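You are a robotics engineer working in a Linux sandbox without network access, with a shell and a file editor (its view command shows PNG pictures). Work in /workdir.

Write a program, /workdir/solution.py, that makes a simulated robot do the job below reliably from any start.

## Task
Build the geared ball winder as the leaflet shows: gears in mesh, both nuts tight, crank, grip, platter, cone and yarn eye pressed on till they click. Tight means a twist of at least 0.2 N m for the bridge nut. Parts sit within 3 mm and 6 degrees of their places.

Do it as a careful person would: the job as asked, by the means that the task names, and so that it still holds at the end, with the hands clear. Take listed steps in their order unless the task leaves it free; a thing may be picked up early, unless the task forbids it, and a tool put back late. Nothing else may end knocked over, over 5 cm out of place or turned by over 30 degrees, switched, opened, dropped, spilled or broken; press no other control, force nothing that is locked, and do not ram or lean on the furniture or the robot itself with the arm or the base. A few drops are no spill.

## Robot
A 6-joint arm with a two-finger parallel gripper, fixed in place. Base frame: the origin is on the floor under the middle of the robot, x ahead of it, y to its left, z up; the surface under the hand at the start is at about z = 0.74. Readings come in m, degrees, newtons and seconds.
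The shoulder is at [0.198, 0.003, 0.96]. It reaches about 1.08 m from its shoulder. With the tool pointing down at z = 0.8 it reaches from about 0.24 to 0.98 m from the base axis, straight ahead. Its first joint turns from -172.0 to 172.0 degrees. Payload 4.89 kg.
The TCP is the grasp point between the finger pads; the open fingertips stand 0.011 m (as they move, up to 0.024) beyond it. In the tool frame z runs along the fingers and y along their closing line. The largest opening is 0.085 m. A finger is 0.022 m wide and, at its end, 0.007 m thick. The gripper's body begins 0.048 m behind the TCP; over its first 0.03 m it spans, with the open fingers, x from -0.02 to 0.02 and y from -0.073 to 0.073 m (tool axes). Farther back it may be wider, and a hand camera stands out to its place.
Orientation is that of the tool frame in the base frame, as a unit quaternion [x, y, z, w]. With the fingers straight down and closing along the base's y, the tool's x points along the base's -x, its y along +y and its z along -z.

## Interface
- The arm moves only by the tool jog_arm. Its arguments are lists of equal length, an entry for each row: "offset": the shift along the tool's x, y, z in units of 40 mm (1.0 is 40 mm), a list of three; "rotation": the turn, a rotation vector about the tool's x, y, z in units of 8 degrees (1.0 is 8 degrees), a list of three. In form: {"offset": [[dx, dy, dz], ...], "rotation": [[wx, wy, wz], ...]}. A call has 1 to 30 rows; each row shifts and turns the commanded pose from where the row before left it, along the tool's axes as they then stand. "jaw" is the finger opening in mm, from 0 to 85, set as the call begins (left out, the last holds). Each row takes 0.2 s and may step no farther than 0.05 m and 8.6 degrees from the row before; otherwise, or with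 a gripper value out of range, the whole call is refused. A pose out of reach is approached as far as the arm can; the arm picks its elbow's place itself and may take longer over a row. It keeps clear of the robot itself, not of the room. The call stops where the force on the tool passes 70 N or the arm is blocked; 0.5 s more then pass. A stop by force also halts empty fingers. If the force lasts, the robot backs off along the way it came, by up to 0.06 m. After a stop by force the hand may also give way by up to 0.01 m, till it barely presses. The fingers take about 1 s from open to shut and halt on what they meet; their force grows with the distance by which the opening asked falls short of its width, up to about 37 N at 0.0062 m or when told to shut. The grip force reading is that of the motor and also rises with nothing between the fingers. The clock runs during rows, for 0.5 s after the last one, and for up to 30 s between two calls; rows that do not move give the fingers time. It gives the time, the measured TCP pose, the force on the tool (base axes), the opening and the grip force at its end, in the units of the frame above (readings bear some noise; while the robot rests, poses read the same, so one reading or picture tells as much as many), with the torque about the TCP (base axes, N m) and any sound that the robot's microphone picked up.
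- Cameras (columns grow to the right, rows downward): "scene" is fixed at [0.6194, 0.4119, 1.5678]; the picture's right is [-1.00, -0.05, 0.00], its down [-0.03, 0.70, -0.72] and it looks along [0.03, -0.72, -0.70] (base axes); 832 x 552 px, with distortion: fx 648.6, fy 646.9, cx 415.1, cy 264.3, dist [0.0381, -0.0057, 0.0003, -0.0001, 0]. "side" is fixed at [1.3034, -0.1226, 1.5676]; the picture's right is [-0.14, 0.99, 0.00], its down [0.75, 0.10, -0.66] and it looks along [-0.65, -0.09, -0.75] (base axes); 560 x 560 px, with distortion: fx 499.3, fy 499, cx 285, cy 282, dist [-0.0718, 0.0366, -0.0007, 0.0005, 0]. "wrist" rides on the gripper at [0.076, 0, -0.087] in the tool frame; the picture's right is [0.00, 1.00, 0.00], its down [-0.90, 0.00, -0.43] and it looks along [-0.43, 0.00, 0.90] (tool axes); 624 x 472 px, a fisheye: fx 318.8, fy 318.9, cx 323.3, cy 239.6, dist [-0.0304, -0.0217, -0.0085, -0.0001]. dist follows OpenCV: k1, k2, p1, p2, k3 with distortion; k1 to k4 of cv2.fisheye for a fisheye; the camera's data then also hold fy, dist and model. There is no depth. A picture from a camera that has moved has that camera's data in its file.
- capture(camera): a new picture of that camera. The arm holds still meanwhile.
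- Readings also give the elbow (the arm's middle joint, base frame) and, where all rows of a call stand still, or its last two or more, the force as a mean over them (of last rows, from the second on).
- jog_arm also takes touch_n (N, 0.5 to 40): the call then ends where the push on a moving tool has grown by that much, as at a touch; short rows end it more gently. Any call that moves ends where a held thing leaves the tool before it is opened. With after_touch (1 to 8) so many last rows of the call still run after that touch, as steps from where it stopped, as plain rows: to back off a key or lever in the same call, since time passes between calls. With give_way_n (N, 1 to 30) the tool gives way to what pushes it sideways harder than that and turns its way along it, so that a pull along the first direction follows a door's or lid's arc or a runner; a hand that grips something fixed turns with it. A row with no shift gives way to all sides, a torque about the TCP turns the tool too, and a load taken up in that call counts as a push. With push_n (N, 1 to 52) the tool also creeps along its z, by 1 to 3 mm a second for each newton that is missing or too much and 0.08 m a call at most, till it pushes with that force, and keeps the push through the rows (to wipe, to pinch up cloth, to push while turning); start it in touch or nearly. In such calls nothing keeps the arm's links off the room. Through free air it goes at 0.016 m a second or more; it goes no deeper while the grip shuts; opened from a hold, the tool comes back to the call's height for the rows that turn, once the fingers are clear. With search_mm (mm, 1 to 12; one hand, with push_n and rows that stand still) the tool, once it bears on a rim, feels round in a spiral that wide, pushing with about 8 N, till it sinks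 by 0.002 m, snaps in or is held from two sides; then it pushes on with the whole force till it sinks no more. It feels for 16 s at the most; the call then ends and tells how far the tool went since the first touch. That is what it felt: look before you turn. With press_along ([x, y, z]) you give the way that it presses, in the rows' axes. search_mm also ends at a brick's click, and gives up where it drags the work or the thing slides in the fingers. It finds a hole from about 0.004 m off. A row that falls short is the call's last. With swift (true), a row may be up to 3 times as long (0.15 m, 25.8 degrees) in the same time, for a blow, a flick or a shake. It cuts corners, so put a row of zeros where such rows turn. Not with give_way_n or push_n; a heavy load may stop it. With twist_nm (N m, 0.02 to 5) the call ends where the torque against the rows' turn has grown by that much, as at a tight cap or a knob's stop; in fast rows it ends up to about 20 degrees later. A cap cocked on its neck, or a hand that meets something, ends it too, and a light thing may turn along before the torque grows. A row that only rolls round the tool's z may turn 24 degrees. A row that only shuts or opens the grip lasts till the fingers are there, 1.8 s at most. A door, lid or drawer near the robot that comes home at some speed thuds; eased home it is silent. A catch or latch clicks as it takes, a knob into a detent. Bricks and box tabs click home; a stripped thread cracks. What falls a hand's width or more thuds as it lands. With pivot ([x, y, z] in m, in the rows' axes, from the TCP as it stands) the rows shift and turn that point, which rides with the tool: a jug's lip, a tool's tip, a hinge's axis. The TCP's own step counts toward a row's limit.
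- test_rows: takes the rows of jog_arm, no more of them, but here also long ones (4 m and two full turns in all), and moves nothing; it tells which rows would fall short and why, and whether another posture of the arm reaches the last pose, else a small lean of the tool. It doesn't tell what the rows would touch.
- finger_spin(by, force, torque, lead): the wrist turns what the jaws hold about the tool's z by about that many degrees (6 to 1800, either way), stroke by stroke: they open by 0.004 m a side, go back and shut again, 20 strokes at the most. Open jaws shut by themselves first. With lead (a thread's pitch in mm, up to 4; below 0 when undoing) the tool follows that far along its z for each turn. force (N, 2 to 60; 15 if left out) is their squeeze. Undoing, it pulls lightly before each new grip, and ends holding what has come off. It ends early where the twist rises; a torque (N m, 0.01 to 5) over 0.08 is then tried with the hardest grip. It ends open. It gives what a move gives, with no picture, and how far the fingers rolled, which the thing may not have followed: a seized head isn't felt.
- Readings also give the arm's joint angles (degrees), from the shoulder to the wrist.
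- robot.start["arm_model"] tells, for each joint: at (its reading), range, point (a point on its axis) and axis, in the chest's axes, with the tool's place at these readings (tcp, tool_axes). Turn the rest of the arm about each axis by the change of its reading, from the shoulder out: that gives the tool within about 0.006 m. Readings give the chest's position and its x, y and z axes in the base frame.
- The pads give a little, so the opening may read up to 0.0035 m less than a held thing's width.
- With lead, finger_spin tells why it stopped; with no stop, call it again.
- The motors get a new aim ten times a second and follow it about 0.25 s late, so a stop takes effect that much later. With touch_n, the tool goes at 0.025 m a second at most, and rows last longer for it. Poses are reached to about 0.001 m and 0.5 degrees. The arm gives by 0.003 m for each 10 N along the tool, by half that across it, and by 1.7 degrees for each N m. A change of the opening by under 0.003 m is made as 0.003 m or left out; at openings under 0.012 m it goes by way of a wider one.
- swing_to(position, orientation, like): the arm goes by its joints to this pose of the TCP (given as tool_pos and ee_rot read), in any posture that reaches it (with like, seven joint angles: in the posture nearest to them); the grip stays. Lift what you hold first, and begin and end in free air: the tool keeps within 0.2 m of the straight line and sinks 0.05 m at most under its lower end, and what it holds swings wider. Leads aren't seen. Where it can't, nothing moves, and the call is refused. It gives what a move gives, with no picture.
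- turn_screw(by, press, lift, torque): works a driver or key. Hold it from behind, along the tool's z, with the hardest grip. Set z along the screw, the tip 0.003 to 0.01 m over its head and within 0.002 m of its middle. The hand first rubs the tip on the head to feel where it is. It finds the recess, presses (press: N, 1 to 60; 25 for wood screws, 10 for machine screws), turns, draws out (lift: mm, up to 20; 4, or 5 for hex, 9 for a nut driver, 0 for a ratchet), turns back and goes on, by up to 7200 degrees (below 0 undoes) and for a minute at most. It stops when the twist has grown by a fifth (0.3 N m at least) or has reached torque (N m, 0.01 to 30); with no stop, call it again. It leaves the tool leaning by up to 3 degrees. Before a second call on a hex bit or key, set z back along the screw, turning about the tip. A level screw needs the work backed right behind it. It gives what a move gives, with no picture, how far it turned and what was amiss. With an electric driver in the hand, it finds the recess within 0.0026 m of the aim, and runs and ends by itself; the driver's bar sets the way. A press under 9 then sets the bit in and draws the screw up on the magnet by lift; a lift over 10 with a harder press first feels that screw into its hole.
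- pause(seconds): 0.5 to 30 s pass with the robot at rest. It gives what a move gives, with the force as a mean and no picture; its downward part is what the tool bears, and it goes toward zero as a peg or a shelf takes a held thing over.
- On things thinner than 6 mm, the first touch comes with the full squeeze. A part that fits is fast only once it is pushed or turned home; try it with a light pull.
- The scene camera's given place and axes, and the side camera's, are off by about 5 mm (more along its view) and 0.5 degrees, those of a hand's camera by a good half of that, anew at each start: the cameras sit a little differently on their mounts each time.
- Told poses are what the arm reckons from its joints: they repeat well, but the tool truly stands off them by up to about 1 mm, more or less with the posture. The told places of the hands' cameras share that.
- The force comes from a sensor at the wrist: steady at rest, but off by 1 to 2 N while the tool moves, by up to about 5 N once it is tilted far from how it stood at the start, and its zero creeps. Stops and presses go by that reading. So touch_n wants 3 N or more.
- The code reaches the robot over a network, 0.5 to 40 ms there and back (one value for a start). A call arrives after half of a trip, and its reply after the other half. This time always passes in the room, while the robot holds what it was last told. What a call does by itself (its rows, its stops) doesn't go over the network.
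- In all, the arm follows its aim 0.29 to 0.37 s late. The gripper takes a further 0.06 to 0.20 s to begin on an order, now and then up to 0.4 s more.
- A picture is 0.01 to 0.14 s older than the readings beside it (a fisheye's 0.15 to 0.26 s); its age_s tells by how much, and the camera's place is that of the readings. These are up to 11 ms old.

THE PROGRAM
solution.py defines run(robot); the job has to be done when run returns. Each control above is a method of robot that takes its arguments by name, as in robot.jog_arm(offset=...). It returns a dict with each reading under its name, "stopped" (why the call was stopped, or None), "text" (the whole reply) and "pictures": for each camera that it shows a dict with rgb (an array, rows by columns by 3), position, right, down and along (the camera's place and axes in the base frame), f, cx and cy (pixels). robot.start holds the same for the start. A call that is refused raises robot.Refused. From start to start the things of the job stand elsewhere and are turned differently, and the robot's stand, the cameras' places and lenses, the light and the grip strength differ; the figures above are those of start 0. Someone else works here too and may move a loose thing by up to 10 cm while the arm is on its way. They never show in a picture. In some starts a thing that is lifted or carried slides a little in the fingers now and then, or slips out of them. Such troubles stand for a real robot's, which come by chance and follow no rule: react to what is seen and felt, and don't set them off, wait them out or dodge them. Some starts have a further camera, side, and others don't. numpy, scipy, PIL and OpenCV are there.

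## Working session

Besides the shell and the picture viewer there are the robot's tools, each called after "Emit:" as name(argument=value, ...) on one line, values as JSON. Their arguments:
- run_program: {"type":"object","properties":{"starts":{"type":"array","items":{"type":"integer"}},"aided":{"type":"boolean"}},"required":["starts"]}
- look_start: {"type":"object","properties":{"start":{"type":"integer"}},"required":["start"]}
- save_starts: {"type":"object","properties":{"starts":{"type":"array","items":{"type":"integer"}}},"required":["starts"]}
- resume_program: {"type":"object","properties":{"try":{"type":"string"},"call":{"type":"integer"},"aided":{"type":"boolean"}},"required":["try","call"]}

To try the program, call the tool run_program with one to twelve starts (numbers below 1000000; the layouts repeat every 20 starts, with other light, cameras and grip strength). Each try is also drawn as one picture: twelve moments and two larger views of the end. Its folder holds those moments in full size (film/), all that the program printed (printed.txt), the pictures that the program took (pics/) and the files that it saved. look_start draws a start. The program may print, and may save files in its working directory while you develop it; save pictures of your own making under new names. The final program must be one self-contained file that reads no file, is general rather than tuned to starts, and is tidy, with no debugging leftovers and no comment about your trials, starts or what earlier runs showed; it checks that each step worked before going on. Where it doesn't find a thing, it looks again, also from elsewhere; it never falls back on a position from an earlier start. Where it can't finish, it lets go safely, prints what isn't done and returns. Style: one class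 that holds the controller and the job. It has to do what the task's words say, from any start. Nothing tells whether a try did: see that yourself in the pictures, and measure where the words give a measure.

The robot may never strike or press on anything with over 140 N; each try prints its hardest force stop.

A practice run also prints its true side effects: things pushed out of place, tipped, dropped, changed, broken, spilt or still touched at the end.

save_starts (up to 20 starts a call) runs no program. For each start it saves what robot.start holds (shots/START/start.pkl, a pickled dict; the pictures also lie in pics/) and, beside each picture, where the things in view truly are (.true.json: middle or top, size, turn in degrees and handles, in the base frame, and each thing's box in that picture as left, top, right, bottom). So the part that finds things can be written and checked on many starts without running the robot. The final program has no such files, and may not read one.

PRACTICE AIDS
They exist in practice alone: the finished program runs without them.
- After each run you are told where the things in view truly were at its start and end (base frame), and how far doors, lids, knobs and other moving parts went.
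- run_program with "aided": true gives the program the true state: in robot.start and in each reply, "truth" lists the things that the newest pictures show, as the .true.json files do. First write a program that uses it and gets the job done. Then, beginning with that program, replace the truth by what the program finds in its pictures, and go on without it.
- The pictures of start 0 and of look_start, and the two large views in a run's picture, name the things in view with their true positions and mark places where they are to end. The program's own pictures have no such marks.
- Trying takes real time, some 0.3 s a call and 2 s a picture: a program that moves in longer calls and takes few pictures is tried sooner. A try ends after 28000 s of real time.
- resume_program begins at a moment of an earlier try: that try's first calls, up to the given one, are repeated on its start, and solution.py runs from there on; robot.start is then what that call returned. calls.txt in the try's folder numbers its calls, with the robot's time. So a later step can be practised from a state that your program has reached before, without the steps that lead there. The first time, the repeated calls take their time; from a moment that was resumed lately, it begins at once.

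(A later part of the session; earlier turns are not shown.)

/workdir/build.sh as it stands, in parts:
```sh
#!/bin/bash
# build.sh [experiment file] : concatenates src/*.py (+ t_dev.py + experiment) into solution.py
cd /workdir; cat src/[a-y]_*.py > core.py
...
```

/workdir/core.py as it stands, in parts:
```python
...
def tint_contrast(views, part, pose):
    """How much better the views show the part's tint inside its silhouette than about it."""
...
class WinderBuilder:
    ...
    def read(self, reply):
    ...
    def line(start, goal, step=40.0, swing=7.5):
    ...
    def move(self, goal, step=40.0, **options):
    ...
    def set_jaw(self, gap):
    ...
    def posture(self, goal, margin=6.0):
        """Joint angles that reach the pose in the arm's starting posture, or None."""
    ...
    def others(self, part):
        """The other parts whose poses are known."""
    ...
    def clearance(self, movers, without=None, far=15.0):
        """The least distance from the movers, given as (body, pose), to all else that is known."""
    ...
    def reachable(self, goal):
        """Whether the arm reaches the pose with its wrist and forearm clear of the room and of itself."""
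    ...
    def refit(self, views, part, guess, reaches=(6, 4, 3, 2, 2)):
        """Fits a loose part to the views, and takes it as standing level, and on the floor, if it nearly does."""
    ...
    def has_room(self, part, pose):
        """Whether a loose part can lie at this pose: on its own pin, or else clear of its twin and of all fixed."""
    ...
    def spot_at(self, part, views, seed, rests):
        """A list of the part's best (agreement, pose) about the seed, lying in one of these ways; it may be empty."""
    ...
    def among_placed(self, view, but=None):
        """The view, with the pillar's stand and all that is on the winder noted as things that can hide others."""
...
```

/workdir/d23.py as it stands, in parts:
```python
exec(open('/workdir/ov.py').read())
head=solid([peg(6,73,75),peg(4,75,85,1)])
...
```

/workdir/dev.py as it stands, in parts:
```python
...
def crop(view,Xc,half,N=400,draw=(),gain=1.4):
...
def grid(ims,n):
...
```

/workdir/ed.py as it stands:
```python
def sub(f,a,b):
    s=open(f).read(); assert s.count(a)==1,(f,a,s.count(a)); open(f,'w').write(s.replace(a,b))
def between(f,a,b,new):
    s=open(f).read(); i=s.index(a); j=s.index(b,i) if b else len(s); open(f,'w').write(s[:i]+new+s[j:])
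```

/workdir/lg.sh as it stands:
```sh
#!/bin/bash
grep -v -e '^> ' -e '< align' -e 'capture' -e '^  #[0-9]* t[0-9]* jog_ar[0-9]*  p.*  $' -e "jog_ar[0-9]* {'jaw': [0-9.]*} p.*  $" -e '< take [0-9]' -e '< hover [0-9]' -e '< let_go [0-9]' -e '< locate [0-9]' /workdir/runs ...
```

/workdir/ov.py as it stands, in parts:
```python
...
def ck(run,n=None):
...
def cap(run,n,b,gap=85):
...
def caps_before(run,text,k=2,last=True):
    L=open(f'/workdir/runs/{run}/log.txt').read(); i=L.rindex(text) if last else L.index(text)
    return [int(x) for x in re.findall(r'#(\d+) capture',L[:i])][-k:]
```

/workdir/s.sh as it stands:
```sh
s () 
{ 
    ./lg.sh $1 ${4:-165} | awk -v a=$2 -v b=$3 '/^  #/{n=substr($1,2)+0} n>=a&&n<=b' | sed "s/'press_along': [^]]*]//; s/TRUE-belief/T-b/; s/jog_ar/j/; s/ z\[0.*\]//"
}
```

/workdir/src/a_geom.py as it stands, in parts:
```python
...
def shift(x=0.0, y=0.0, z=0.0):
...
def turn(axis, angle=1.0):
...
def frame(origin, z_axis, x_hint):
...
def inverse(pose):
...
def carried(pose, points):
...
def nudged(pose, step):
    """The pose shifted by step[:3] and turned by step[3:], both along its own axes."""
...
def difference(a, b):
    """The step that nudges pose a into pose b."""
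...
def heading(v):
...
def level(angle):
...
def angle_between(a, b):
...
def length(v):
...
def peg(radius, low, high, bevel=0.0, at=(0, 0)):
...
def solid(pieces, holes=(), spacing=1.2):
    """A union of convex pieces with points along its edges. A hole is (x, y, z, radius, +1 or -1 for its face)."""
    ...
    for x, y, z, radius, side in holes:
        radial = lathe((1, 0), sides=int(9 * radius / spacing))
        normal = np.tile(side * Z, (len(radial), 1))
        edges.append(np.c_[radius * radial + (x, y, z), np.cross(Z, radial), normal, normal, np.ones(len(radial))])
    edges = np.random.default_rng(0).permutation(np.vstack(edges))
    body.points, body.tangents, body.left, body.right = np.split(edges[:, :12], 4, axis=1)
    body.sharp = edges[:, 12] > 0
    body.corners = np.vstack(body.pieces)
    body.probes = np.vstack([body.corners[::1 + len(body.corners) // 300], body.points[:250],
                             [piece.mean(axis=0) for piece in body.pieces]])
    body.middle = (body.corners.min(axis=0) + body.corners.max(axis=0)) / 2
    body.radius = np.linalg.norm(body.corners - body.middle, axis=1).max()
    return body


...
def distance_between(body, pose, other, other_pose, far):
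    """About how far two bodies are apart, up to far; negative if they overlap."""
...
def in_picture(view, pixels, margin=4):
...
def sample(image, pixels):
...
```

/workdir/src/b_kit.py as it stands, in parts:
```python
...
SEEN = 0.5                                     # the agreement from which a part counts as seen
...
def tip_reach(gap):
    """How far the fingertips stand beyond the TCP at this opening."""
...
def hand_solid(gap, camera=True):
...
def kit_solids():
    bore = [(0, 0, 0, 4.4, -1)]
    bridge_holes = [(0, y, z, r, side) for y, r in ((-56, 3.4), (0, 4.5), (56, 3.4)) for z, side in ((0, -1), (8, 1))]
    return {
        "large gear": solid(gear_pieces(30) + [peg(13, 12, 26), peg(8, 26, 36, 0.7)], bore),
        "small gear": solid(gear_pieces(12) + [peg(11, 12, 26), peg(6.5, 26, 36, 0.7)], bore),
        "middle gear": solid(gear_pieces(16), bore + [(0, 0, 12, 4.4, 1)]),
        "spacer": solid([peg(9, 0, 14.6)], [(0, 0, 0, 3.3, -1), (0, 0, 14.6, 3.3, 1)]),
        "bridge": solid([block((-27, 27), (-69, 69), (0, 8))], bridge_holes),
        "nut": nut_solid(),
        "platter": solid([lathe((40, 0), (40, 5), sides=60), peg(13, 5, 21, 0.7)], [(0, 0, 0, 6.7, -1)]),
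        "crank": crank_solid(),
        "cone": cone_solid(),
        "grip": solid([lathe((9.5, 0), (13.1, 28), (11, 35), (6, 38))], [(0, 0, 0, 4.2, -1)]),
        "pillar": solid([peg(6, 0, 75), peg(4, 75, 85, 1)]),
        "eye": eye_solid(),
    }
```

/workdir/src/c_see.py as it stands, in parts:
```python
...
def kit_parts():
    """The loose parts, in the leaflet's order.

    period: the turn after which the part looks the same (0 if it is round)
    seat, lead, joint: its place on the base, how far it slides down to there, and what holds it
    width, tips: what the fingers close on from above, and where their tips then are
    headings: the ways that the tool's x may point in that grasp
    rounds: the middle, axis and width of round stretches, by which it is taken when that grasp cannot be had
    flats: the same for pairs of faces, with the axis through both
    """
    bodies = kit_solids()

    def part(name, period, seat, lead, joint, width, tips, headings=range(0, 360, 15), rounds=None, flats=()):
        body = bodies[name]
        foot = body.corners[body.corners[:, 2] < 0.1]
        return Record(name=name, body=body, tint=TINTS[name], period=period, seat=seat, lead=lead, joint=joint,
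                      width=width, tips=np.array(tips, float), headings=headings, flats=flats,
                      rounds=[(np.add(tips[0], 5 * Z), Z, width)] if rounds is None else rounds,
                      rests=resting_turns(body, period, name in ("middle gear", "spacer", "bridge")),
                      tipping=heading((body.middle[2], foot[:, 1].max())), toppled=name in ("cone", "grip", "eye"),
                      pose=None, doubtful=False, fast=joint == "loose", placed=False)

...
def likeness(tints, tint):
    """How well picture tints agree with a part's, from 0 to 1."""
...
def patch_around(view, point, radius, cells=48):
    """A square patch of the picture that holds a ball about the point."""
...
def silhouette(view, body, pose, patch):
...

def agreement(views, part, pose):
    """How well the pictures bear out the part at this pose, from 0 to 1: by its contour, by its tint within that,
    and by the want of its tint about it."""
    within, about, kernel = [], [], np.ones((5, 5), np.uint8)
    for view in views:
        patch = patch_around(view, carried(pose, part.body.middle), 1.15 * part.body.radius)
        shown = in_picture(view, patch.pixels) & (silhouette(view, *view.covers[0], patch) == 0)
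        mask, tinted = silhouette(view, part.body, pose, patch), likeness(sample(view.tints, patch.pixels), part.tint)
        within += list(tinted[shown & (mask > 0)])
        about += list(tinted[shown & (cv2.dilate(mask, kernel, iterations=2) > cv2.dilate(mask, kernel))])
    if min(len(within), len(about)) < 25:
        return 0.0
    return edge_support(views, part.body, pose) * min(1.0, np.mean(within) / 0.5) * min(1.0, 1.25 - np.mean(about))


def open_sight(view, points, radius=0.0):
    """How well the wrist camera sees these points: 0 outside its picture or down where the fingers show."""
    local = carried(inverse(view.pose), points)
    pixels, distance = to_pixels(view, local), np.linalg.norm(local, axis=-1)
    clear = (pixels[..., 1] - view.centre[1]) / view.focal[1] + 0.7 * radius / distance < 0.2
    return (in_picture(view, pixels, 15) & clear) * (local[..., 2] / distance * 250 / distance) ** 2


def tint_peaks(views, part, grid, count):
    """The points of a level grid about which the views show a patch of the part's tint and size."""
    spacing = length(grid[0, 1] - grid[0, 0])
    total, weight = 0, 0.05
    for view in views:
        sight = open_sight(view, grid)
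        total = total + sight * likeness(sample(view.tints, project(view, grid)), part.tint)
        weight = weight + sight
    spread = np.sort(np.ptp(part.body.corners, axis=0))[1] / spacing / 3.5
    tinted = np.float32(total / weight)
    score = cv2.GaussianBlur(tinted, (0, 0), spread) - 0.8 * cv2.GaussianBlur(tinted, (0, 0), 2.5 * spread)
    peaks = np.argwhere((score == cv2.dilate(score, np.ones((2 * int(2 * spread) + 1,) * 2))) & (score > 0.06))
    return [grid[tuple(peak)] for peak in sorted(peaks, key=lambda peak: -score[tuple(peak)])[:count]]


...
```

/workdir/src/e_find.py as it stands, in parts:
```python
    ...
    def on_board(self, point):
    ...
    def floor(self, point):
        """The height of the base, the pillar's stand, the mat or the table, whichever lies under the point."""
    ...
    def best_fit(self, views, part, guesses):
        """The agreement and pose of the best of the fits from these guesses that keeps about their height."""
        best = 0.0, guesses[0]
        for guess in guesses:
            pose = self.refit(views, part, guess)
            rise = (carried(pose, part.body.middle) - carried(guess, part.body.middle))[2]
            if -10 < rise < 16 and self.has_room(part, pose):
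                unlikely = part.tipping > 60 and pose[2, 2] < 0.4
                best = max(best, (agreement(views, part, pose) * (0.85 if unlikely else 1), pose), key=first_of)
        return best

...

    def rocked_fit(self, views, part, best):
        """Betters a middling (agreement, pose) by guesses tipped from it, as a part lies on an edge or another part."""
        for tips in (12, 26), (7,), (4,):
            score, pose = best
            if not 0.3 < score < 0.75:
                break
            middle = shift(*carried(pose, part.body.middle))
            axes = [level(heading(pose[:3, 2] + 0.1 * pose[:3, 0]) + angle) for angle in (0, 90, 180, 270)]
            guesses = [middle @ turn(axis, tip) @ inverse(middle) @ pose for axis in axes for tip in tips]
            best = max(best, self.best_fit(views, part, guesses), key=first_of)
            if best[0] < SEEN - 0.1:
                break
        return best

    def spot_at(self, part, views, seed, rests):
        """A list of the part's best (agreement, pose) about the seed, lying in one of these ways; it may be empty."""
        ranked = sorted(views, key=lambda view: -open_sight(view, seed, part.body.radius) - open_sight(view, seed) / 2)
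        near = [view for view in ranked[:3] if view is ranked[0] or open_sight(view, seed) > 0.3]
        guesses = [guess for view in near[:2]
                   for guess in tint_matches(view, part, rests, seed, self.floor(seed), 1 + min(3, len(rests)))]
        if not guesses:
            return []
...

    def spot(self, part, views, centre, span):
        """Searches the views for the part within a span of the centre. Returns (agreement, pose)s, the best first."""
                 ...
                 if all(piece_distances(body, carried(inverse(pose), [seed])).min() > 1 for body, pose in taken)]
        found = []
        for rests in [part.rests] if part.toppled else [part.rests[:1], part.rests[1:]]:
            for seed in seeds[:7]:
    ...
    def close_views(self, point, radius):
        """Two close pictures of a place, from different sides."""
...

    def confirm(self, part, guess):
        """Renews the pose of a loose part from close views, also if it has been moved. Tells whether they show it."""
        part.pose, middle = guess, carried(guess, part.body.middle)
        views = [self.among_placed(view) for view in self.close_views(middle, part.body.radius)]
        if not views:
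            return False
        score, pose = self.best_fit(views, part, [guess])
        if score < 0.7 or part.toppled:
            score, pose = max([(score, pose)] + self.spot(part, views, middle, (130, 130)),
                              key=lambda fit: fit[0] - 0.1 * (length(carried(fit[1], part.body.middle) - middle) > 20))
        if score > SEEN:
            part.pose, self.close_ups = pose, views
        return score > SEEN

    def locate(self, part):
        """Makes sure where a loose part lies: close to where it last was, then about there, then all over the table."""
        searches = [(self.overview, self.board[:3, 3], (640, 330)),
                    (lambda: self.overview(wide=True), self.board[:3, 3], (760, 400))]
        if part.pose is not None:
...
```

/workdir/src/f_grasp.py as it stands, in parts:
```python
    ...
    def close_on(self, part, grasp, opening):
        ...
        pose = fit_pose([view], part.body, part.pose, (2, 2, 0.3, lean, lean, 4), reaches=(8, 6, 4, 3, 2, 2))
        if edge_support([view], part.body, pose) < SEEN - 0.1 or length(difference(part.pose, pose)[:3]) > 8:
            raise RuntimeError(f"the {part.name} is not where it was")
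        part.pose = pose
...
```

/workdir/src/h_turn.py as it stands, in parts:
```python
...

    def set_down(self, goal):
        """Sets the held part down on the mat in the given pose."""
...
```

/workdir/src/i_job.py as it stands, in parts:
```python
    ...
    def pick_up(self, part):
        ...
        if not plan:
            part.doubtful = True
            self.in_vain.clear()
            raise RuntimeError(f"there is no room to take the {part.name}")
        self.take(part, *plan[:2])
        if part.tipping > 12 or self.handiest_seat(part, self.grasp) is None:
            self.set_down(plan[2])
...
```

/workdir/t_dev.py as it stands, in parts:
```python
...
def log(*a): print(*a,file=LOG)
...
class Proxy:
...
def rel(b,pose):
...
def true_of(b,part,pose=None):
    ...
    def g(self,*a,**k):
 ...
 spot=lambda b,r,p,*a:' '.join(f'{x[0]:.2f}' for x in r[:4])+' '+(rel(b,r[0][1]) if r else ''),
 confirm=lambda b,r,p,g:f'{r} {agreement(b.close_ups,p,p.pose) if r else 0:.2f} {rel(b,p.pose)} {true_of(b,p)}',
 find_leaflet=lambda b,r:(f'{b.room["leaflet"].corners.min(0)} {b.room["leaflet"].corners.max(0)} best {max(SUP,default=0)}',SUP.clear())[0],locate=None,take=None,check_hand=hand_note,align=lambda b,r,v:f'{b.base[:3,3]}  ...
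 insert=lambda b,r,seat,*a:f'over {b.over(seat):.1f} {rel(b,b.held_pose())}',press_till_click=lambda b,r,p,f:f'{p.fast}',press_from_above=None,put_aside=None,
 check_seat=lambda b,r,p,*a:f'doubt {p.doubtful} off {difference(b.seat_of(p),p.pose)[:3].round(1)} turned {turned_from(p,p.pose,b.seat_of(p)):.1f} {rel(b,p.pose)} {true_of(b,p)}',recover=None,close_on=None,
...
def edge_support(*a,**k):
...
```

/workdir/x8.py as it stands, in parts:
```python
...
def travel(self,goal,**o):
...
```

View /workdir/v/a.png

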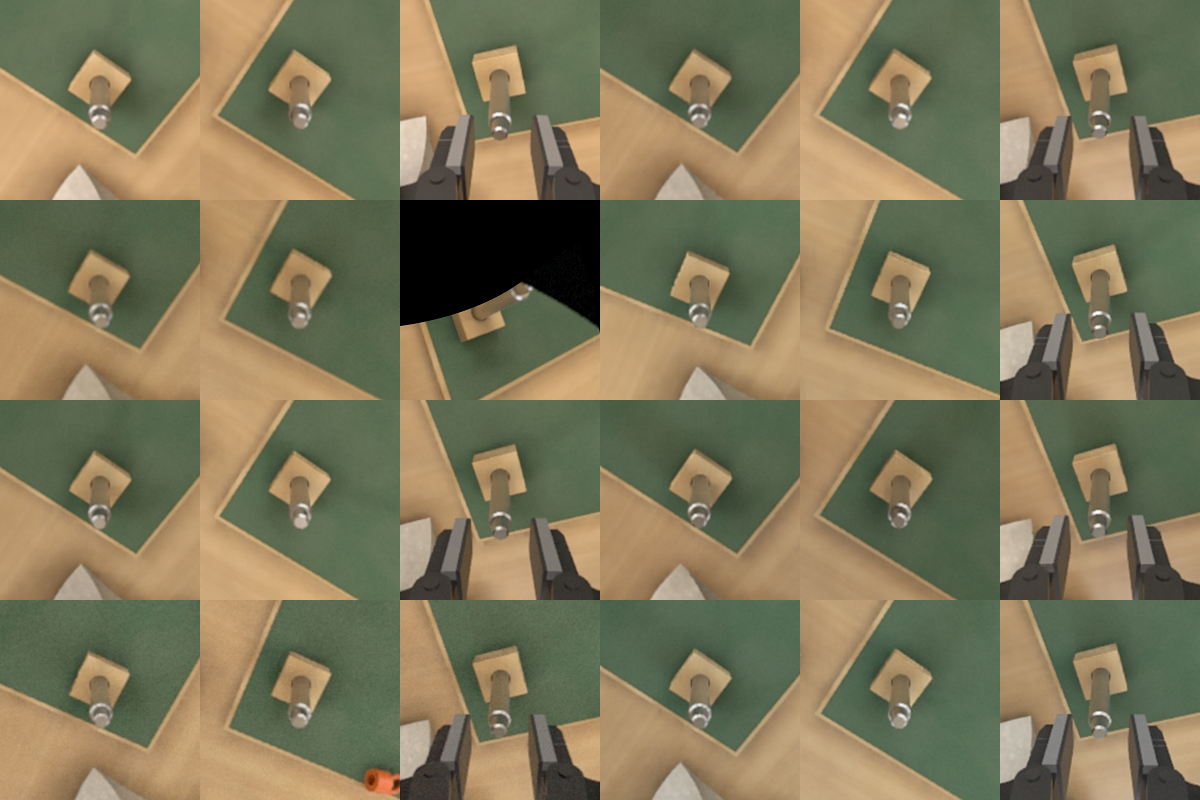

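```bash
cd /workdir && python3 - <<'E'
exec(open('/workdir/ed.py').read())
sub('src/b_kit.py','''        "pillar": solid([peg(6, 0, 75), peg(4, 75, 85, 1)]),
''','''        "pillar": solid([peg(6, 0, 75), peg(4, 75, 85, 1)]),
        "pillar's head": solid([peg(6, 73, 75), peg(4, 75, 85, 1)]),
''')
sub('src/c_see.py','''    flats: the same for pairs of faces, with the axis through both
''','''    flats: the same for pairs of faces, with the axis through both
    head: what shows of it when it stands, if the rest mirrors the mat
''')
sub('src/c_see.py','''                      width=width, tips=np.array(tips, float), headings=headings, flats=flats,
''','''                      width=width, tips=np.array(tips, float), headings=headings, flats=flats,
                      head=bodies.get(f"{name}'s head"),
''')
between('src/c_see.py','def agreement(','def open_sight','''def telling_bodies(part, pose):
    return [part.body, part.head] if part.head and pose[2, 2] > 0.99 else [part.body]


def agreement(views, body, tint, pose):
    """How well the pictures bear out the body at this pose, from 0 to 1: by its contour, by its tint within that,
    and by the want of its tint about it."""
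    within, about, kernel = [], [], np.ones((5, 5), np.uint8)
    for view in views:
        patch = patch_around(view, carried(pose, body.middle), 1.15 * body.radius)
        shown = in_picture(view, patch.pixels) & (silhouette(view, *view.covers[0], patch) == 0)
        mask, tinted = silhouette(view, body, pose, patch), likeness(sample(view.tints, patch.pixels), tint)
        within += list(tinted[shown & (mask > 0)])
        about += list(tinted[shown & (cv2.dilate(mask, kernel, iterations=2) > cv2.dilate(mask, kernel))])
    if min(len(within), len(about)) < 25:
        return 0.0
    return edge_support(views, body, pose) * min(1.0, np.mean(within) / 0.5) * min(1.0, 1.25 - np.mean(about))


''')
sub('src/c_see.py','''def tint_peaks(''','''def best_views(views, point, radius):
    """The view that shows a ball about the point best, and up to two more that show it well."""
    ranked = sorted(views, key=lambda view: -open_sight(view, point, radius) - open_sight(view, point) / 2)
    return ranked[:1] + [view for view in ranked[1:3] if open_sight(view, point) > 0.3]


def tint_peaks(''')
sub('src/e_find.py','''                unlikely = part.tipping > 60 and pose[2, 2] < 0.4
                best = max(best, (agreement(views, part, pose) * (0.85 if unlikely else 1), pose), key=first_of)
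''','''                score = max(agreement(views, body, part.tint, pose) for body in telling_bodies(part, pose))
                unlikely = part.tipping > 60 and pose[2, 2] < 0.4
                best = max(best, (score * (0.85 if unlikely else 1), pose), key=first_of)
''')
sub('src/e_find.py','''        ranked = sorted(views, key=lambda view: -open_sight(view, seed, part.body.radius) - open_sight(view, seed) / 2)
        near = [view for view in ranked[:3] if view is ranked[0] or open_sight(view, seed) > 0.3]
''','''        near = best_views(views, seed, part.body.radius)
''')
sub('src/e_find.py','''        found = []
        for rests in''','''        heads = tint_peaks(views, part, grid + part.head.middle - 12 * Z, 5) if part.head else []
        found = [self.best_fit(best_views(views, top, 20), part, [shift(*top[:2], self.floor(top))]) for top in heads]
        for rests in''')
sub('src/f_grasp.py','''        if edge_support([view], part.body, pose) < SEEN - 0.1 or length(difference(part.pose, pose)[:3]) > 8:
''','''        support = max(edge_support([view], body, pose) for body in telling_bodies(part, pose))
        if support < SEEN - 0.1 or length(difference(part.pose, pose)[:3]) > 8:
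''')
sub('t_dev.py','agreement(b.close_ups,p,p.pose)','max(agreement(b.close_ups,o,p.tint,p.pose) for o in telling_bodies(p,p.pose))')
sub('t_dev.py',"put_aside=None,","put_aside=None,shove=lambda b,r,p:r,")

sub('src/h_turn.py','''    def set_down(self, goal):''','''    def room_about(self, part, pose):
        """How far the part at this pose is from the winder and from all else that stands on the table."""
        things = [(self.base_body, self.base)] + [(self.room[name], self.board) for name in ("stand", "leaflet")]
        things += [(other.body, other.pose) for other in self.others(part)]
        return min(distance_between(part.body, pose, *thing, 30.0) for thing in things)

    def shoves(self, part):
        """Straight strokes of the shut fingertips that push a part toward more room, the most promising first."""
        middle, room = carried(part.pose, part.body.middle), min(0.0, self.room_about(part, part.pose))
        gains = [([self.room_about(part, shift(*far * level(angle)) @ part.pose) for far in (8, 20, 35)], angle)
                 for angle in range(0, 360, 30) if self.on_board(middle + 50 * level(angle))]
        for rooms, angle in sorted(gains, key=lambda gain: -sum(gain[0])):
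            way = frame(middle, Z, level(angle))
            x, y, z = carried(inverse(way) @ part.pose, part.body.points).T
            for aside, height, roll in itertools.product((0, 12, -12, 30, -30), np.arange(z.min(), z.max() - 3, 3),
                                                         range(0, 360, 90)):
                met = (np.abs(y - aside) < 7) & (z > height + 2)
                if min(rooms) > room - 1 and met.any():
                    tips = way @ shift(x[met].min() - (11 if roll % 180 else 15), aside, height)
                    start = tips @ turn(Z, roll) @ turn(X, 180) @ shift(z=-tip_reach(0))
                    yield start, shift(*38 * level(angle)) @ start

    def shove(self, part):
        """Pushes a part that cannot be grasped to where there is more room. Tells whether there was a way to."""
        hand = hand_solid(0)
        for start, end in self.shoves(part):
            if (self.clearance([(hand, start)], far=2.0) > 1.5 and self.reachable(start)
                    and self.clearance([(hand, pose) for pose in self.line(start, end, 10)], part, 2.0) > 1.5):
                self.travel(shift(z=50) @ start)
                self.set_jaw(0)
                if not self.move(start, 4, touch_n=5):
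                    self.move(end, 4, touch_n=5)
                part.pose = shift(*(self.aim - start)[:2, 3]) @ part.pose
                self.move(shift(z=50) @ nudged(self.aim, 0.08 * difference(end, start)), 10)
                return True
        return False

    def set_down(self, goal):''')
sub('src/i_job.py','''            part.doubtful = True
            self.in_vain.clear()
            raise RuntimeError(f"there is no room to take the {part.name}")
''','''            part.doubtful = True
            self.in_vain.clear()
            self.shove(part)
            raise RuntimeError(f"there is no room to take the {part.name}")
''')
E
./build.sh x8.py; grep -n 'agreement(' d*.py dev.py | cut -c1-60; for r in 028_start1 028_start4 028_start2; do grep '== check' runs/$r/log.txt | tail -2; done; grep -n -A14 'DROP bridge' runs/028_start4/log.txt | cut -c1-170
```

```text
d23.py:10:    print(run,round(s,2),(inverse(b.board)@q)[:3,3
d23.py:15:s,q=b.best_fit(V[:2],p,[true]); print(s,[round(agr
d6.py:20:        out.append(dict(n=n,name=t.name,pose=g,sup=
d9.py:11:    print(n,carried(inverse(b.base),t.centre).round
== checkpoint 285 spacer
== checkpoint 330 bridge
== checkpoint 238 spacer
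== checkpoint 283 spacer
== checkpoint 816 cone
== checkpoint 938 grip
510:!! DROP bridge at [-66.   5.  47.]
511-  #296 t407 jog_ar2 {'jaw': 63.0} p[-66.   34.6  69.3] F[ 0.   0.4 -0.2] g63.1   
512-  #297 t408 jog_ar3  p[-66.3  34.5  69. ] F[-0.3  0.1 -0.1] g63.1   
513-  #298 t412 jog_ar7 {'jaw': 0.0} p[-66.3  34.5  69. ] F[-0.3  0.2 -0.1] g0.0   
514-< hover RAISED RuntimeError('the arm was stopped on its way (left (forced))') []
515-> recover
516-  #299 t412 jog_ar2  p[-66.3  34.5  69. ] F[-0.3  0.2 -0.1] g0.0   
517-  #300 t413 jog_ar1  p[-66.3  34.5  69. ] F[-0.3  0.2 -0.1] g0.0   
518-< recover 1s  
519-> locate bridge
520-> confirm bridge
521-  #302 t415 jog_ar4 {'jaw': 85} p[-63.8  12.8 118.9] F[-0.3 -0.2 -0.4] g85.2   
522-  #303 t416 jog_ar1  p[-64.2  12.5 119.3] F[-0.1 -0.3 -0.4] g85.2   
523-  #304 capture
524-  #306 t419 jog_ar13 {'jaw': 85} p[-74.7   7.8 119.3] F[-0.8 -0.9 -0.4] g85.2   
```

```bash
cd /workdir && cat > d24.py <<'E'
exec(open('/workdir/d21.py').read())
b.reachable=lambda g:b.posture(g) is not None
b.travel=lambda g,**k:print('travel',(inverse(b.base)@g).round(1)); b.set_jaw=lambda g:0; b.move=lambda g,*a,**k:print('move',carried(inverse(b.base),g[:3,3]).round(1))
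t=time.time(); print(b.shove(p),time.time()-t)
E
OMP_NUM_THREADS=1 python3 d24.py 028_start4 bridge; echo "028_start4 283" > resume.txt
```

```text
[404, 408] 0.75 [[  -0.86   -0.     -0.5  -131.99]
 [   0.     -1.     -0.     11.04]
 [  -0.5    -0.      0.86   -7.29]
 [   0.      0.      0.      1.  ]]
travel [[ -1.   -0.3  -0.  -92.5]
 [ -0.3   1.   -0.   53.2]
 [  0.    0.   -1.   77.3]
 [  0.    0.    0.    1. ]]
move [-92.5  53.2  27.3]
move [-129.2   43.4   27.3]
move [  8.6 -53.5 118.6]
True 1.8775124549865723
```

View /workdir/v/bridge.png

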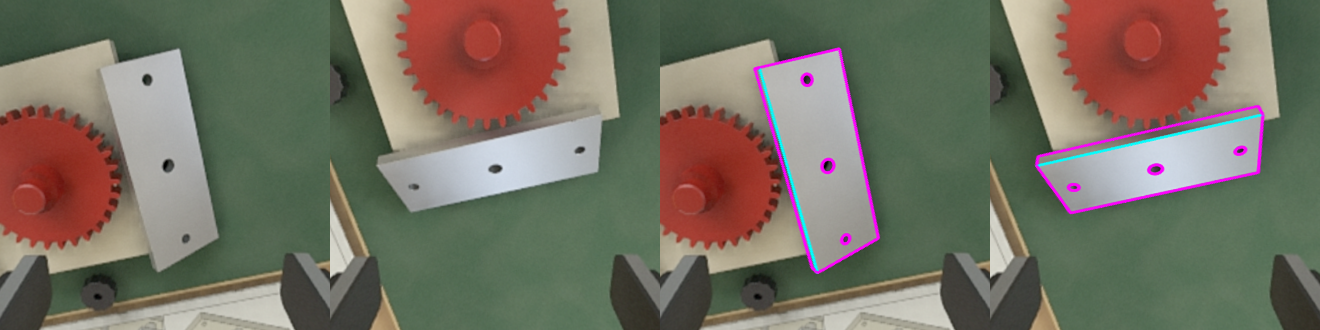

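Emit:
resume_program(try="028_start4", call=283, aided=true)

```text
start 4: the program ran to its end; ended at 1927 s after 782 calls; force stops 0; side effects: none; picture: runs/029_start4/film.png
truly, at the start (base frame, m): large gear middle [0.81, -0.13, 0.766], turned -135.0 degrees; middle gear middle [0.678, -0.024, 0.754], turned 81.0 degrees; small gear middle [0.73, 0.033, 0.766], turned 54.0 degrees; gear bridge middle [0.887, -0.003, 0.76], turned -135.0 degrees; bridge spacer middle [0.652, -0.353, 0.755], turned -117.0 degrees; bridge spacer middle [0.583, -0.114, 0.755], turned 50.0 degrees; guide pillar middle [0.371, -0.576, 0.792], turned -135.0 degrees; bridge nut middle [0.723, -0.279, 0.756], turned 24.0 degrees; bridge nut middle [0.459, -0.191, 0.756], turned 105.0 degrees; winder crank middle [0.326, -0.338, 0.761], turned 60.0 degrees; crank grip middle [0.321, -0.458, 0.76], turned -110.0 degrees; cone platter middle [0.463, -0.432, 0.758], turned 16.0 degrees; winding cone middle [0.263, -0.409, 0.77], turned 56.0 degrees; yarn eye middle [0.402, -0.346, 0.756], turned -179.0 degrees; cream napkin middle [0.343, -0.755, 0.762], its own corners [[0.451, -0.764, 0.741], [0.337, -0.822, 0.741], [0.273, -0.848, 0.741], [0.36, -0.696, 0.785]], 24% lying open
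truly, at the end (base frame, m): large gear middle [0.651, -0.205, 0.789], turned -145.0 degrees; middle gear middle [0.601, -0.255, 0.777], turned 168.0 degrees; small gear middle [0.571, -0.285, 0.789], turned 14.0 degrees; gear bridge middle [0.602, -0.255, 0.787], turned -135.0 degrees; bridge spacer middle [0.562, -0.214, 0.776], turned -153.0 degrees; bridge spacer middle [0.641, -0.294, 0.776], turned 34.0 degrees; guide pillar middle [0.372, -0.576, 0.792], turned -135.0 degrees; bridge nut middle [0.641, -0.294, 0.799], turned 133.0 degrees; bridge nut middle [0.562, -0.215, 0.799], turned 74.0 degrees; winder crank middle [0.539, -0.236, 0.798], turned -179.0 degrees; crank grip middle [0.322, -0.458, 0.76], turned -110.0 degrees; cone platter middle [0.571, -0.285, 0.808], turned 30.0 degrees; winding cone middle [0.263, -0.409, 0.77], turned 56.0 degrees; yarn eye middle [0.402, -0.346, 0.756], turned -179.0 degrees; ball winder base middle [0.608, -0.247, 0.777], turned -135.0 degrees; ball winder kit board middle [0.576, -0.216, 0.753], turned -135.0 degrees
locate
    raise LookupError(f"the {part.name} was not found")
LookupError: the crank was not found
```

```bash
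cd /workdir && ./dr.sh 029_start4; . s.sh; n=$(grep -n 'DROP crank' runs/029_start4/log.txt | cut -d: -f1); tail -n +$n runs/029_start4/log.txt | grep -v '^  #' | grep '^<' | cut -c1-170 | head -30; OMP_NUM_THREADS=1 python3 d20.py 029_start4 crank
```

```text
=== 029_start4
ok  bridge #296 sc0.68 at -138,13,-7 tilt 36/27 err -2,-2,-1 F3 f2 r2 
ok  nut #373 sc0.65 at -12,102,-5 tilt 178/180 err 0,0,0 F4 f1 r3 
ok  nut #516 sc0.75 at -40,71,-2 tilt 0/0 err -46,-25,24 F4 f2 r0 the nut is not where it was') ['0.
FAIL crank #649 not found F14 f0 r0 the arm does not reach there') []|the crank was not found') []
< hover RAISED RuntimeError('the arm was stopped on its way (left (forced))') []
< recover 1s  
< spot 56s 0.46 0.41 0.33 0.22 [ 60.38 -65.44   6.61] tilt11.1 yaw120.0 
< confirm 60s False 0.00 [ 25.94 -38.25   0.13] tilt0.1 yaw132.5 TRUE-belief [-46.6   3.2  16.4] tilt69 yaw-44 z[0.763, 0.833] 
< spot 26s 0.38 0.13 0.06 0.00 [ 58.71 -69.59  25.52] tilt156.6 yaw131.9 
< spot 40s 0.46 0.46 0.10 0.00 [ 54.17 -71.52  19.97] tilt118.2 yaw130.1 
< confirm 49s False 0.00 [ 58.71 -69.59  25.52] tilt156.6 yaw131.9 TRUE-belief [-4.5  5.4  6.9] tilt69 yaw-44 z[0.763, 0.833] 
< spot 18s 0.53 0.45 0.37 0.25 [ 103.79 -256.7    16.05] tilt123.9 yaw-91.0 
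< spot 14s 0.27 0.22 0.20 0.01 [ 140.85 -340.37   -2.8 ] tilt178.7 yaw-81.0 
< confirm 22s False 0.00 [ 103.79 -256.7    16.05] tilt123.9 yaw-91.0 TRUE-belief [ 188.  -112.9   34.2] tilt69 yaw-44 z[0.763, 0.833] 
< spot 11s 0.29 0.24 0.09 0.00 [  -0.59 -375.44   14.39] tilt107.0 yaw-27.4 
< confirm 18s False 0.00 [ -86.22 -303.53   -8.39] tilt135.0 yaw85.4 TRUE-belief [  76.5 -241.    46.1] tilt69 yaw-44 z[0.763, 0.833] 
< spot 9s 0.25 0.20 0.00 0.00 [-110.01 -361.61   17.76] tilt109.5 yaw-27.9 
< confirm 16s False 0.00 [-220.84 -264.    -27.11] tilt23.4 yaw-93.3 TRUE-belief [ -27.  -352.6   45.4] tilt69 yaw-44 z[0.763, 0.833] 
< locate RAISED RuntimeError('the arm does not reach there') []
< recover 1s  
< spot 12s 0.27 0.25 0.19 0.05 [ -84.56 -371.1   -22.79] tilt4.6 yaw156.1 
< confirm 18s False 0.00 [-220.84 -264.    -27.11] tilt23.4 yaw-93.3 TRUE-belief [ -27.  -352.6   45.4] tilt69 yaw-44 z[0.763, 0.833] 
< spot 11s 0.40 0.35 0.32 0.25 [-173.93 -421.25    0.42] tilt134.7 yaw-83.9 
< spot 12s 0.27 0.24 0.19 0.08 [ -46.09 -483.66  -29.09] tilt0.0 yaw-26.1 
< confirm 18s False 0.00 [-173.93 -421.25    0.42] tilt134.7 yaw-83.9 TRUE-belief [ 123.7 -413.7   47.7] tilt69 yaw-44 z[0.763, 0.833] 
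< spot 13s 0.26 0.20 0.20 0.11 [ -70.69 -457.88   -2.59] tilt178.4 yaw-37.4 
< confirm 19s False 0.00 [-164.16 -412.03   -6.4 ] tilt177.6 yaw-95.9 TRUE-belief [ 120.  -414.    49.4] tilt69 yaw-44 z[0.763, 0.833] 
< spot 13s 0.28 0.22 0.19 0.05 [   1.02 -475.53   20.64] tilt108.4 yaw-24.1 
< confirm 19s False 0.00 [-109.   -423.02   20.12] tilt104.3 yaw-17.0 TRUE-belief [ 159.3 -347.9   28. ] tilt69 yaw-44 z[0.763, 0.833] 
< spot 17s 0.58 0.50 0.36 0.28 [ 101.63 -301.68    7.12] tilt160.8 yaw93.6 
< spot 13s 0.30 0.29 0.23 0.00 [ 149.79 -378.25  -20.95] tilt7.2 yaw156.3 
< confirm 21s False 0.00 [ 101.63 -301.68    7.12] tilt160.8 yaw93.6 TRUE-belief [ 203.8 -116.1   40.6] tilt69 yaw-44 z[0.763, 0.833] 
< spot 15s 0.34 0.23 0.05 0.00 [  -1.23 -376.33   13.32] tilt108.5 yaw-27.1 
< confirm 22s False 0.00 [ -87.17 -302.21    3.71] tilt134.4 yaw88.8 TRUE-belief [  74.8 -242.6   37.8] tilt69 yaw-44 z[0.763, 0.833] 
029_start4 crank 39s [(0.46, [48.0, -46.0, 22.0], 118, 0.13), (0.45, [47.0, -47.0, 20.0], 10, 0.19)]
```

View /workdir/v/a.png

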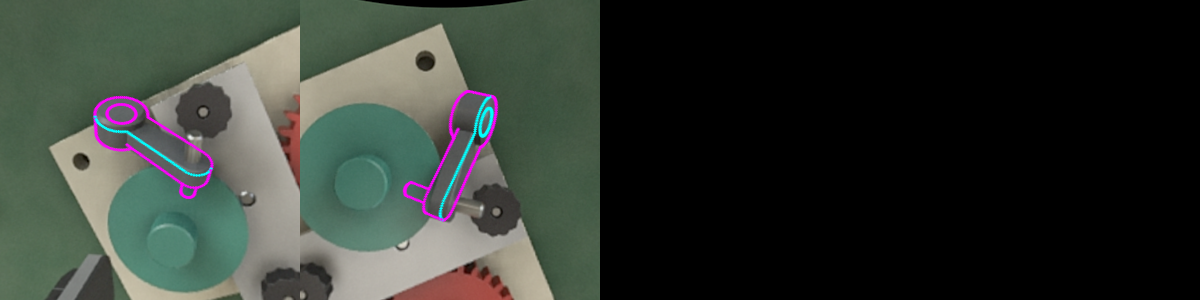

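```bash
cd /workdir && python3 - <<'E'
exec(open('/workdir/ed.py').read())
sub('src/a_geom.py','''    body.probes = np.vstack([body.corners[::1 + len(body.corners) // 300], body.points[:250],
                             [piece.mean(axis=0) for piece in body.pieces]])
''','''    cores = [piece.mean(axis=0) for piece in body.pieces]
    body.probes = np.vstack([body.corners[::1 + len(body.corners) // 300], body.points[:250], cores])
    body.centre = np.average(cores, axis=0, weights=[hull.volume for hull in hulls])
''')
between('src/e_find.py','    def rocked_fit','    def spot_at','''    def rocked_fit(self, views, part, best):
        """Betters a middling (agreement, pose) by guesses turned from it, as a part lies on an edge or on others."""
        longest = np.ptp(part.body.corners, axis=0).argmax()
        for tips, rolls in ((12, 26), range(45, 360, 45)), ((7,), ()), ((4,), ()):
            score, pose = best
            if not 0.3 < score < 0.75:
                break
            centre = shift(*carried(pose, part.body.centre))
            axes = [level(heading(pose[:3, 2] + 0.1 * pose[:3, 0]) + angle) for angle in (0, 90, 180, 270)]
            turns = [turn(axis, tip) for axis in axes for tip in tips]
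            turns += [turn(pose[:3, longest], roll) for roll in rolls if part.period > 30]
            guesses = [centre @ step @ inverse(centre) @ pose for step in turns]
            best = max(best, self.best_fit(views, part, guesses), key=first_of)
            if best[0] < SEEN - 0.1:
                break
        return best

''')
between('src/e_find.py','    def confirm','    def locate','''    def confirm(self, part, guess):
        """Renews the pose of a loose part from close views, also if it has been moved. Tells whether they show it."""
        middle, known, part.pose = carried(guess, part.body.middle), part.pose, guess
        try:
            views = [self.among_placed(view) for view in self.close_views(middle, part.body.radius)]
        finally:
            part.pose = known
        if not views:
            return False
        score, pose = self.best_fit(views, part, [guess])
        if score < 0.7 or part.toppled:
            score, pose = max([(score, pose)] + self.spot(part, views, middle, (130, 130)),
                              key=lambda fit: fit[0] - 0.1 * (length(carried(fit[1], part.body.middle) - middle) > 20))
        if score > SEEN:
            part.pose, self.close_ups = pose, views
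        return score > SEEN

''')
sub('t_dev.py',"else 0:.2f} {rel(b,p.pose)} {true_of(b,p)}'","else 0:.2f} {rel(b,p.pose if r else g)} {true_of(b,p,p.pose if r else g)}'")
E
./build.sh x8.py; OMP_NUM_THREADS=1 python3 d20.py 029_start4 crank bridge nut
```

```text
Traceback (most recent call last):
  File "/workdir/d20.py", line 14, in <module>
    cs=[int(x) for x in re.findall(r'#(\d+) capture',L[m.start():])][:2]; b=ck(run,cs[0]); p=next(q for q in b.parts if q.name==m.group(1) and not q.placed); p.toppled=True
                                                                            ~~^^^^^^^^^^^
  File "<string>", line 4, in ck
IndexError: list index out of range
```

View /workdir/v/a.png

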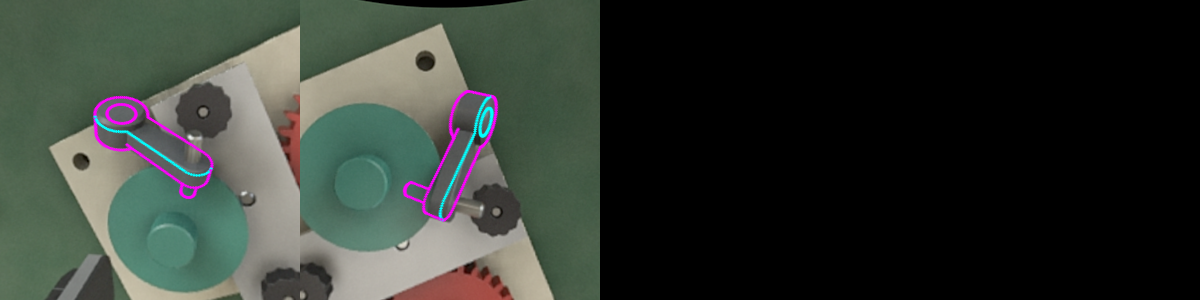

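```bash
cd /workdir && OMP_NUM_THREADS=1 python3 d20.py 029_start4 crank nut; n=$(grep -n 'DROP nut' runs/029_start4/log.txt | cut -d: -f1 | head -1); tail -n +$n runs/029_start4/log.txt | grep -e '^< confirm' -e '^< freeing' -e '^< righting' -e RAISED -e '< shove' -e DROP -e '< fit_part' | cut -c1-150 | head -28
```

```text
029_start4 nut 9s [(0.66, [-12.0, 102.0, -13.0], 178, 0.04), (np.float32(0.01), [-114.0, 13.0, 8.0], 0, 0.21)]
029_start4 nut 7s [(0.75, [-40.0, 71.0, 8.0], 0, 0.33), (0.67, [30.0, -87.0, -13.0], 0, 0.05)]
029_start4 crank 46s [(0.46, [48.0, -46.0, 22.0], 118, 0.13), (0.45, [48.0, -46.0, 20.0], 11, 0.18)]
!! DROP nut at [10. 56. 45.]
< hover RAISED RuntimeError('the arm was stopped on its way (left (forced))') []
< confirm 12s True 0.65 [-12.42 102.03  -4.68] tilt178.3 yaw-27.3 TRUE-belief [ 0.4 -0.5  0.1] tilt180 yaw-177 z[0.748, 0.764] 
< righting 9s None 
< freeing 1s w27 o43 lean 0 cost 5.0 [-199.97   -0.19   -4.68] tilt178.3 yaw32.7 
< confirm 8s True 0.70 [-200.81    0.08   -4.9 ] tilt179.3 yaw-26.5 TRUE-belief [-0.4 -0.1  0.4] tilt180 yaw-117 z[0.748, 0.764] 
< righting 3s 43 leans 50 39 cost 9.6 [-194.59   -5.83   -7.57] tilt90.3 yaw-135.7 
< confirm 7s True 0.77 [-192.58   -3.82   -7.51] tilt89.5 yaw48.7 TRUE-belief [ 0.2 -0.9 -0.1] tilt90 yaw44 z[0.743, 0.779] 
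< righting 3s 43 leans 35 46 cost 7.5 [-199.76   -1.17  -20.07] tilt8.2 yaw104.9 
< confirm 4s True 0.72 [-199.74   -1.24  -21.07] tilt0.0 yaw102.6 TRUE-belief [ 0.3 -0.2  0.5] tilt0 yaw-45 z[0.748, 0.764] 
< fit_part 190s  
!! DROP nut at [ 10. -56.  45.]
< hover RAISED RuntimeError('the arm was stopped on its way (left (forced))') []
< confirm 12s True 0.75 [-39.83  71.42  -1.57] tilt0.0 yaw136.0 TRUE-belief [-46.1 -24.6  24. ] tilt0 yaw-93 z[0.791, 0.807] 
< freeing 55s w27 o34 lean 15 cost 26.1 [-200.08   -0.52  -21.07] tilt0.0 yaw136.0 
< close_on RAISED RuntimeError('the nut is not where it was') ['0.09']
< confirm 8s False 0.00 [-39.83  71.42  -1.57] tilt0.0 yaw136.0 TRUE-belief [-46.1 -24.6  24. ] tilt0 yaw-93 z[0.791, 0.807] 
< confirm 5s True 0.71 [ 30.21 -87.43 -21.07] tilt0.0 yaw138.4 TRUE-belief [-0.4 -0.6  0.5] tilt0 yaw-131 z[0.748, 0.764] 
< freeing 10s w27 o43 lean 0 cost 10.4 [  40.29 -159.97  -21.07] tilt0.0 yaw138.4 
< confirm 4s True 0.80 [  39.98 -159.83  -21.07] tilt0.0 yaw139.4 TRUE-belief [-0.3 -0.   0.5] tilt0 yaw-132 z[0.748, 0.764] 
< fit_part 282s  
< fit_part 25s  
!! DROP crank at [ 26. -39.  62.]
< hover RAISED RuntimeError('the arm was stopped on its way (left (forced))') []
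< confirm 60s False 0.00 [ 25.94 -38.25   0.13] tilt0.1 yaw132.5 TRUE-belief [-46.6   3.2  16.4] tilt69 yaw-44 z[0.763, 0.833] 
< confirm 49s False 0.00 [ 58.71 -69.59  25.52] tilt156.6 yaw131.9 TRUE-belief [-4.5  5.4  6.9] tilt69 yaw-44 z[0.763, 0.833] 
< confirm 22s False 0.00 [ 103.79 -256.7    16.05] tilt123.9 yaw-91.0 TRUE-belief [ 188.  -112.9   34.2] tilt69 yaw-44 z[0.763, 0.833] 
< confirm 18s False 0.00 [ -86.22 -303.53   -8.39] tilt135.0 yaw85.4 TRUE-belief [  76.5 -241.    46.1] tilt69 yaw-44 z[0.763, 0.833] 
```

View /workdir/v/a.png

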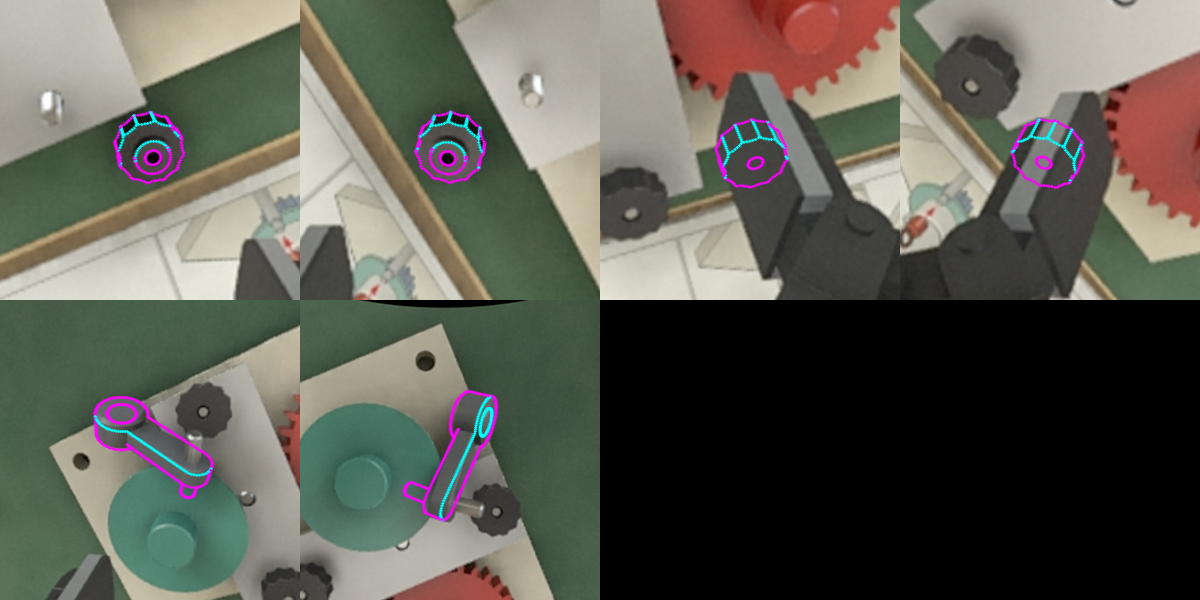

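```bash
cd /workdir && cat > d25.py <<'E'
exec(open('/workdir/ov.py').read())
run='029_start4'; L=open(f'runs/{run}/log.txt').read(); m=re.search(r'!! DROP crank at \[(.*)\]',L)
cs=[int(x) for x in re.findall(r'#(\d+) capture',L[m.start():])][:2]; b=ck(run,cs[0]); p=b.named['crank']; p.toppled=True
V=[b.among_placed(cap(run,n,b)) for n in cs]; c=carried(b.base,[48,-46,22])
s,pose=b.spot_at(p,V,c,p.rests)[0]; print(s,(inverse(b.base)@pose).round(2))
ce=shift(*carried(pose,p.body.centre)); ims=[]
for roll in range(0,360,30):
    g=ce@turn(pose[:3,0],roll)@inverse(ce)@pose; q=b.refit(V,p,g)
    print(roll,round(angle_between(q[:3,2],Z)),carried(inverse(b.base)@q,p.body.centre).round(),b.has_room(p,q),round(edge_support(V,p.body,q),2),round(agreement(V,p.body,p.tint,q),2),round(tint_contrast(V,p,q),2))
    ims+=[crop(v,c,60,200,[(p.body,q)]) for v in V]
def lk(v):
    w=Record(**vars(v)); w.rgb=np.dstack([likeness(v.tints,p.tint)*255]*3); return w
ims+=[crop(v,c,60,200,[]) for v in V]+[crop(lk(v),c,60,200,[]) for v in V]
cv2.imwrite('v/a.png',grid(ims+[ims[0]*0]*(-len(ims)%6),6))
E
OMP_NUM_THREADS=1 python3 d25.py
```

```text
0.4582012600074328 [[ -0.5   -0.85  -0.16  60.34]
 [  0.87  -0.49  -0.1  -65.55]
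 [  0.01  -0.19   0.98   7.07]
 [  0.     0.     0.     1.  ]]
0 10 [ 46. -44.  16.] True 0.47 0.47 0.79
30 16 [ 46. -43.  17.] True 0.34 0.34 0.7
60 51 [ 47. -42.  15.] True 0.21 0.21 0.71
90 79 [ 45. -43.  13.] False 0.32 0.32 0.61
120 111 [ 45. -43.  19.] True 0.32 0.32 0.81
150 139 [ 47. -44.  16.] True 0.32 0.32 0.81
180 168 [ 46. -44.  14.] True 0.34 0.34 0.82
210 157 [ 45. -42.  18.] False 0.27 0.27 0.66
240 134 [ 45. -44.  14.] False 0.24 0.24 0.76
270 99 [ 47. -42.  13.] True 0.22 0.22 0.54
300 63 [ 44. -45.  15.] True 0.39 0.39 0.79
330 40 [ 44. -45.  17.] True 0.42 0.42 0.8
```

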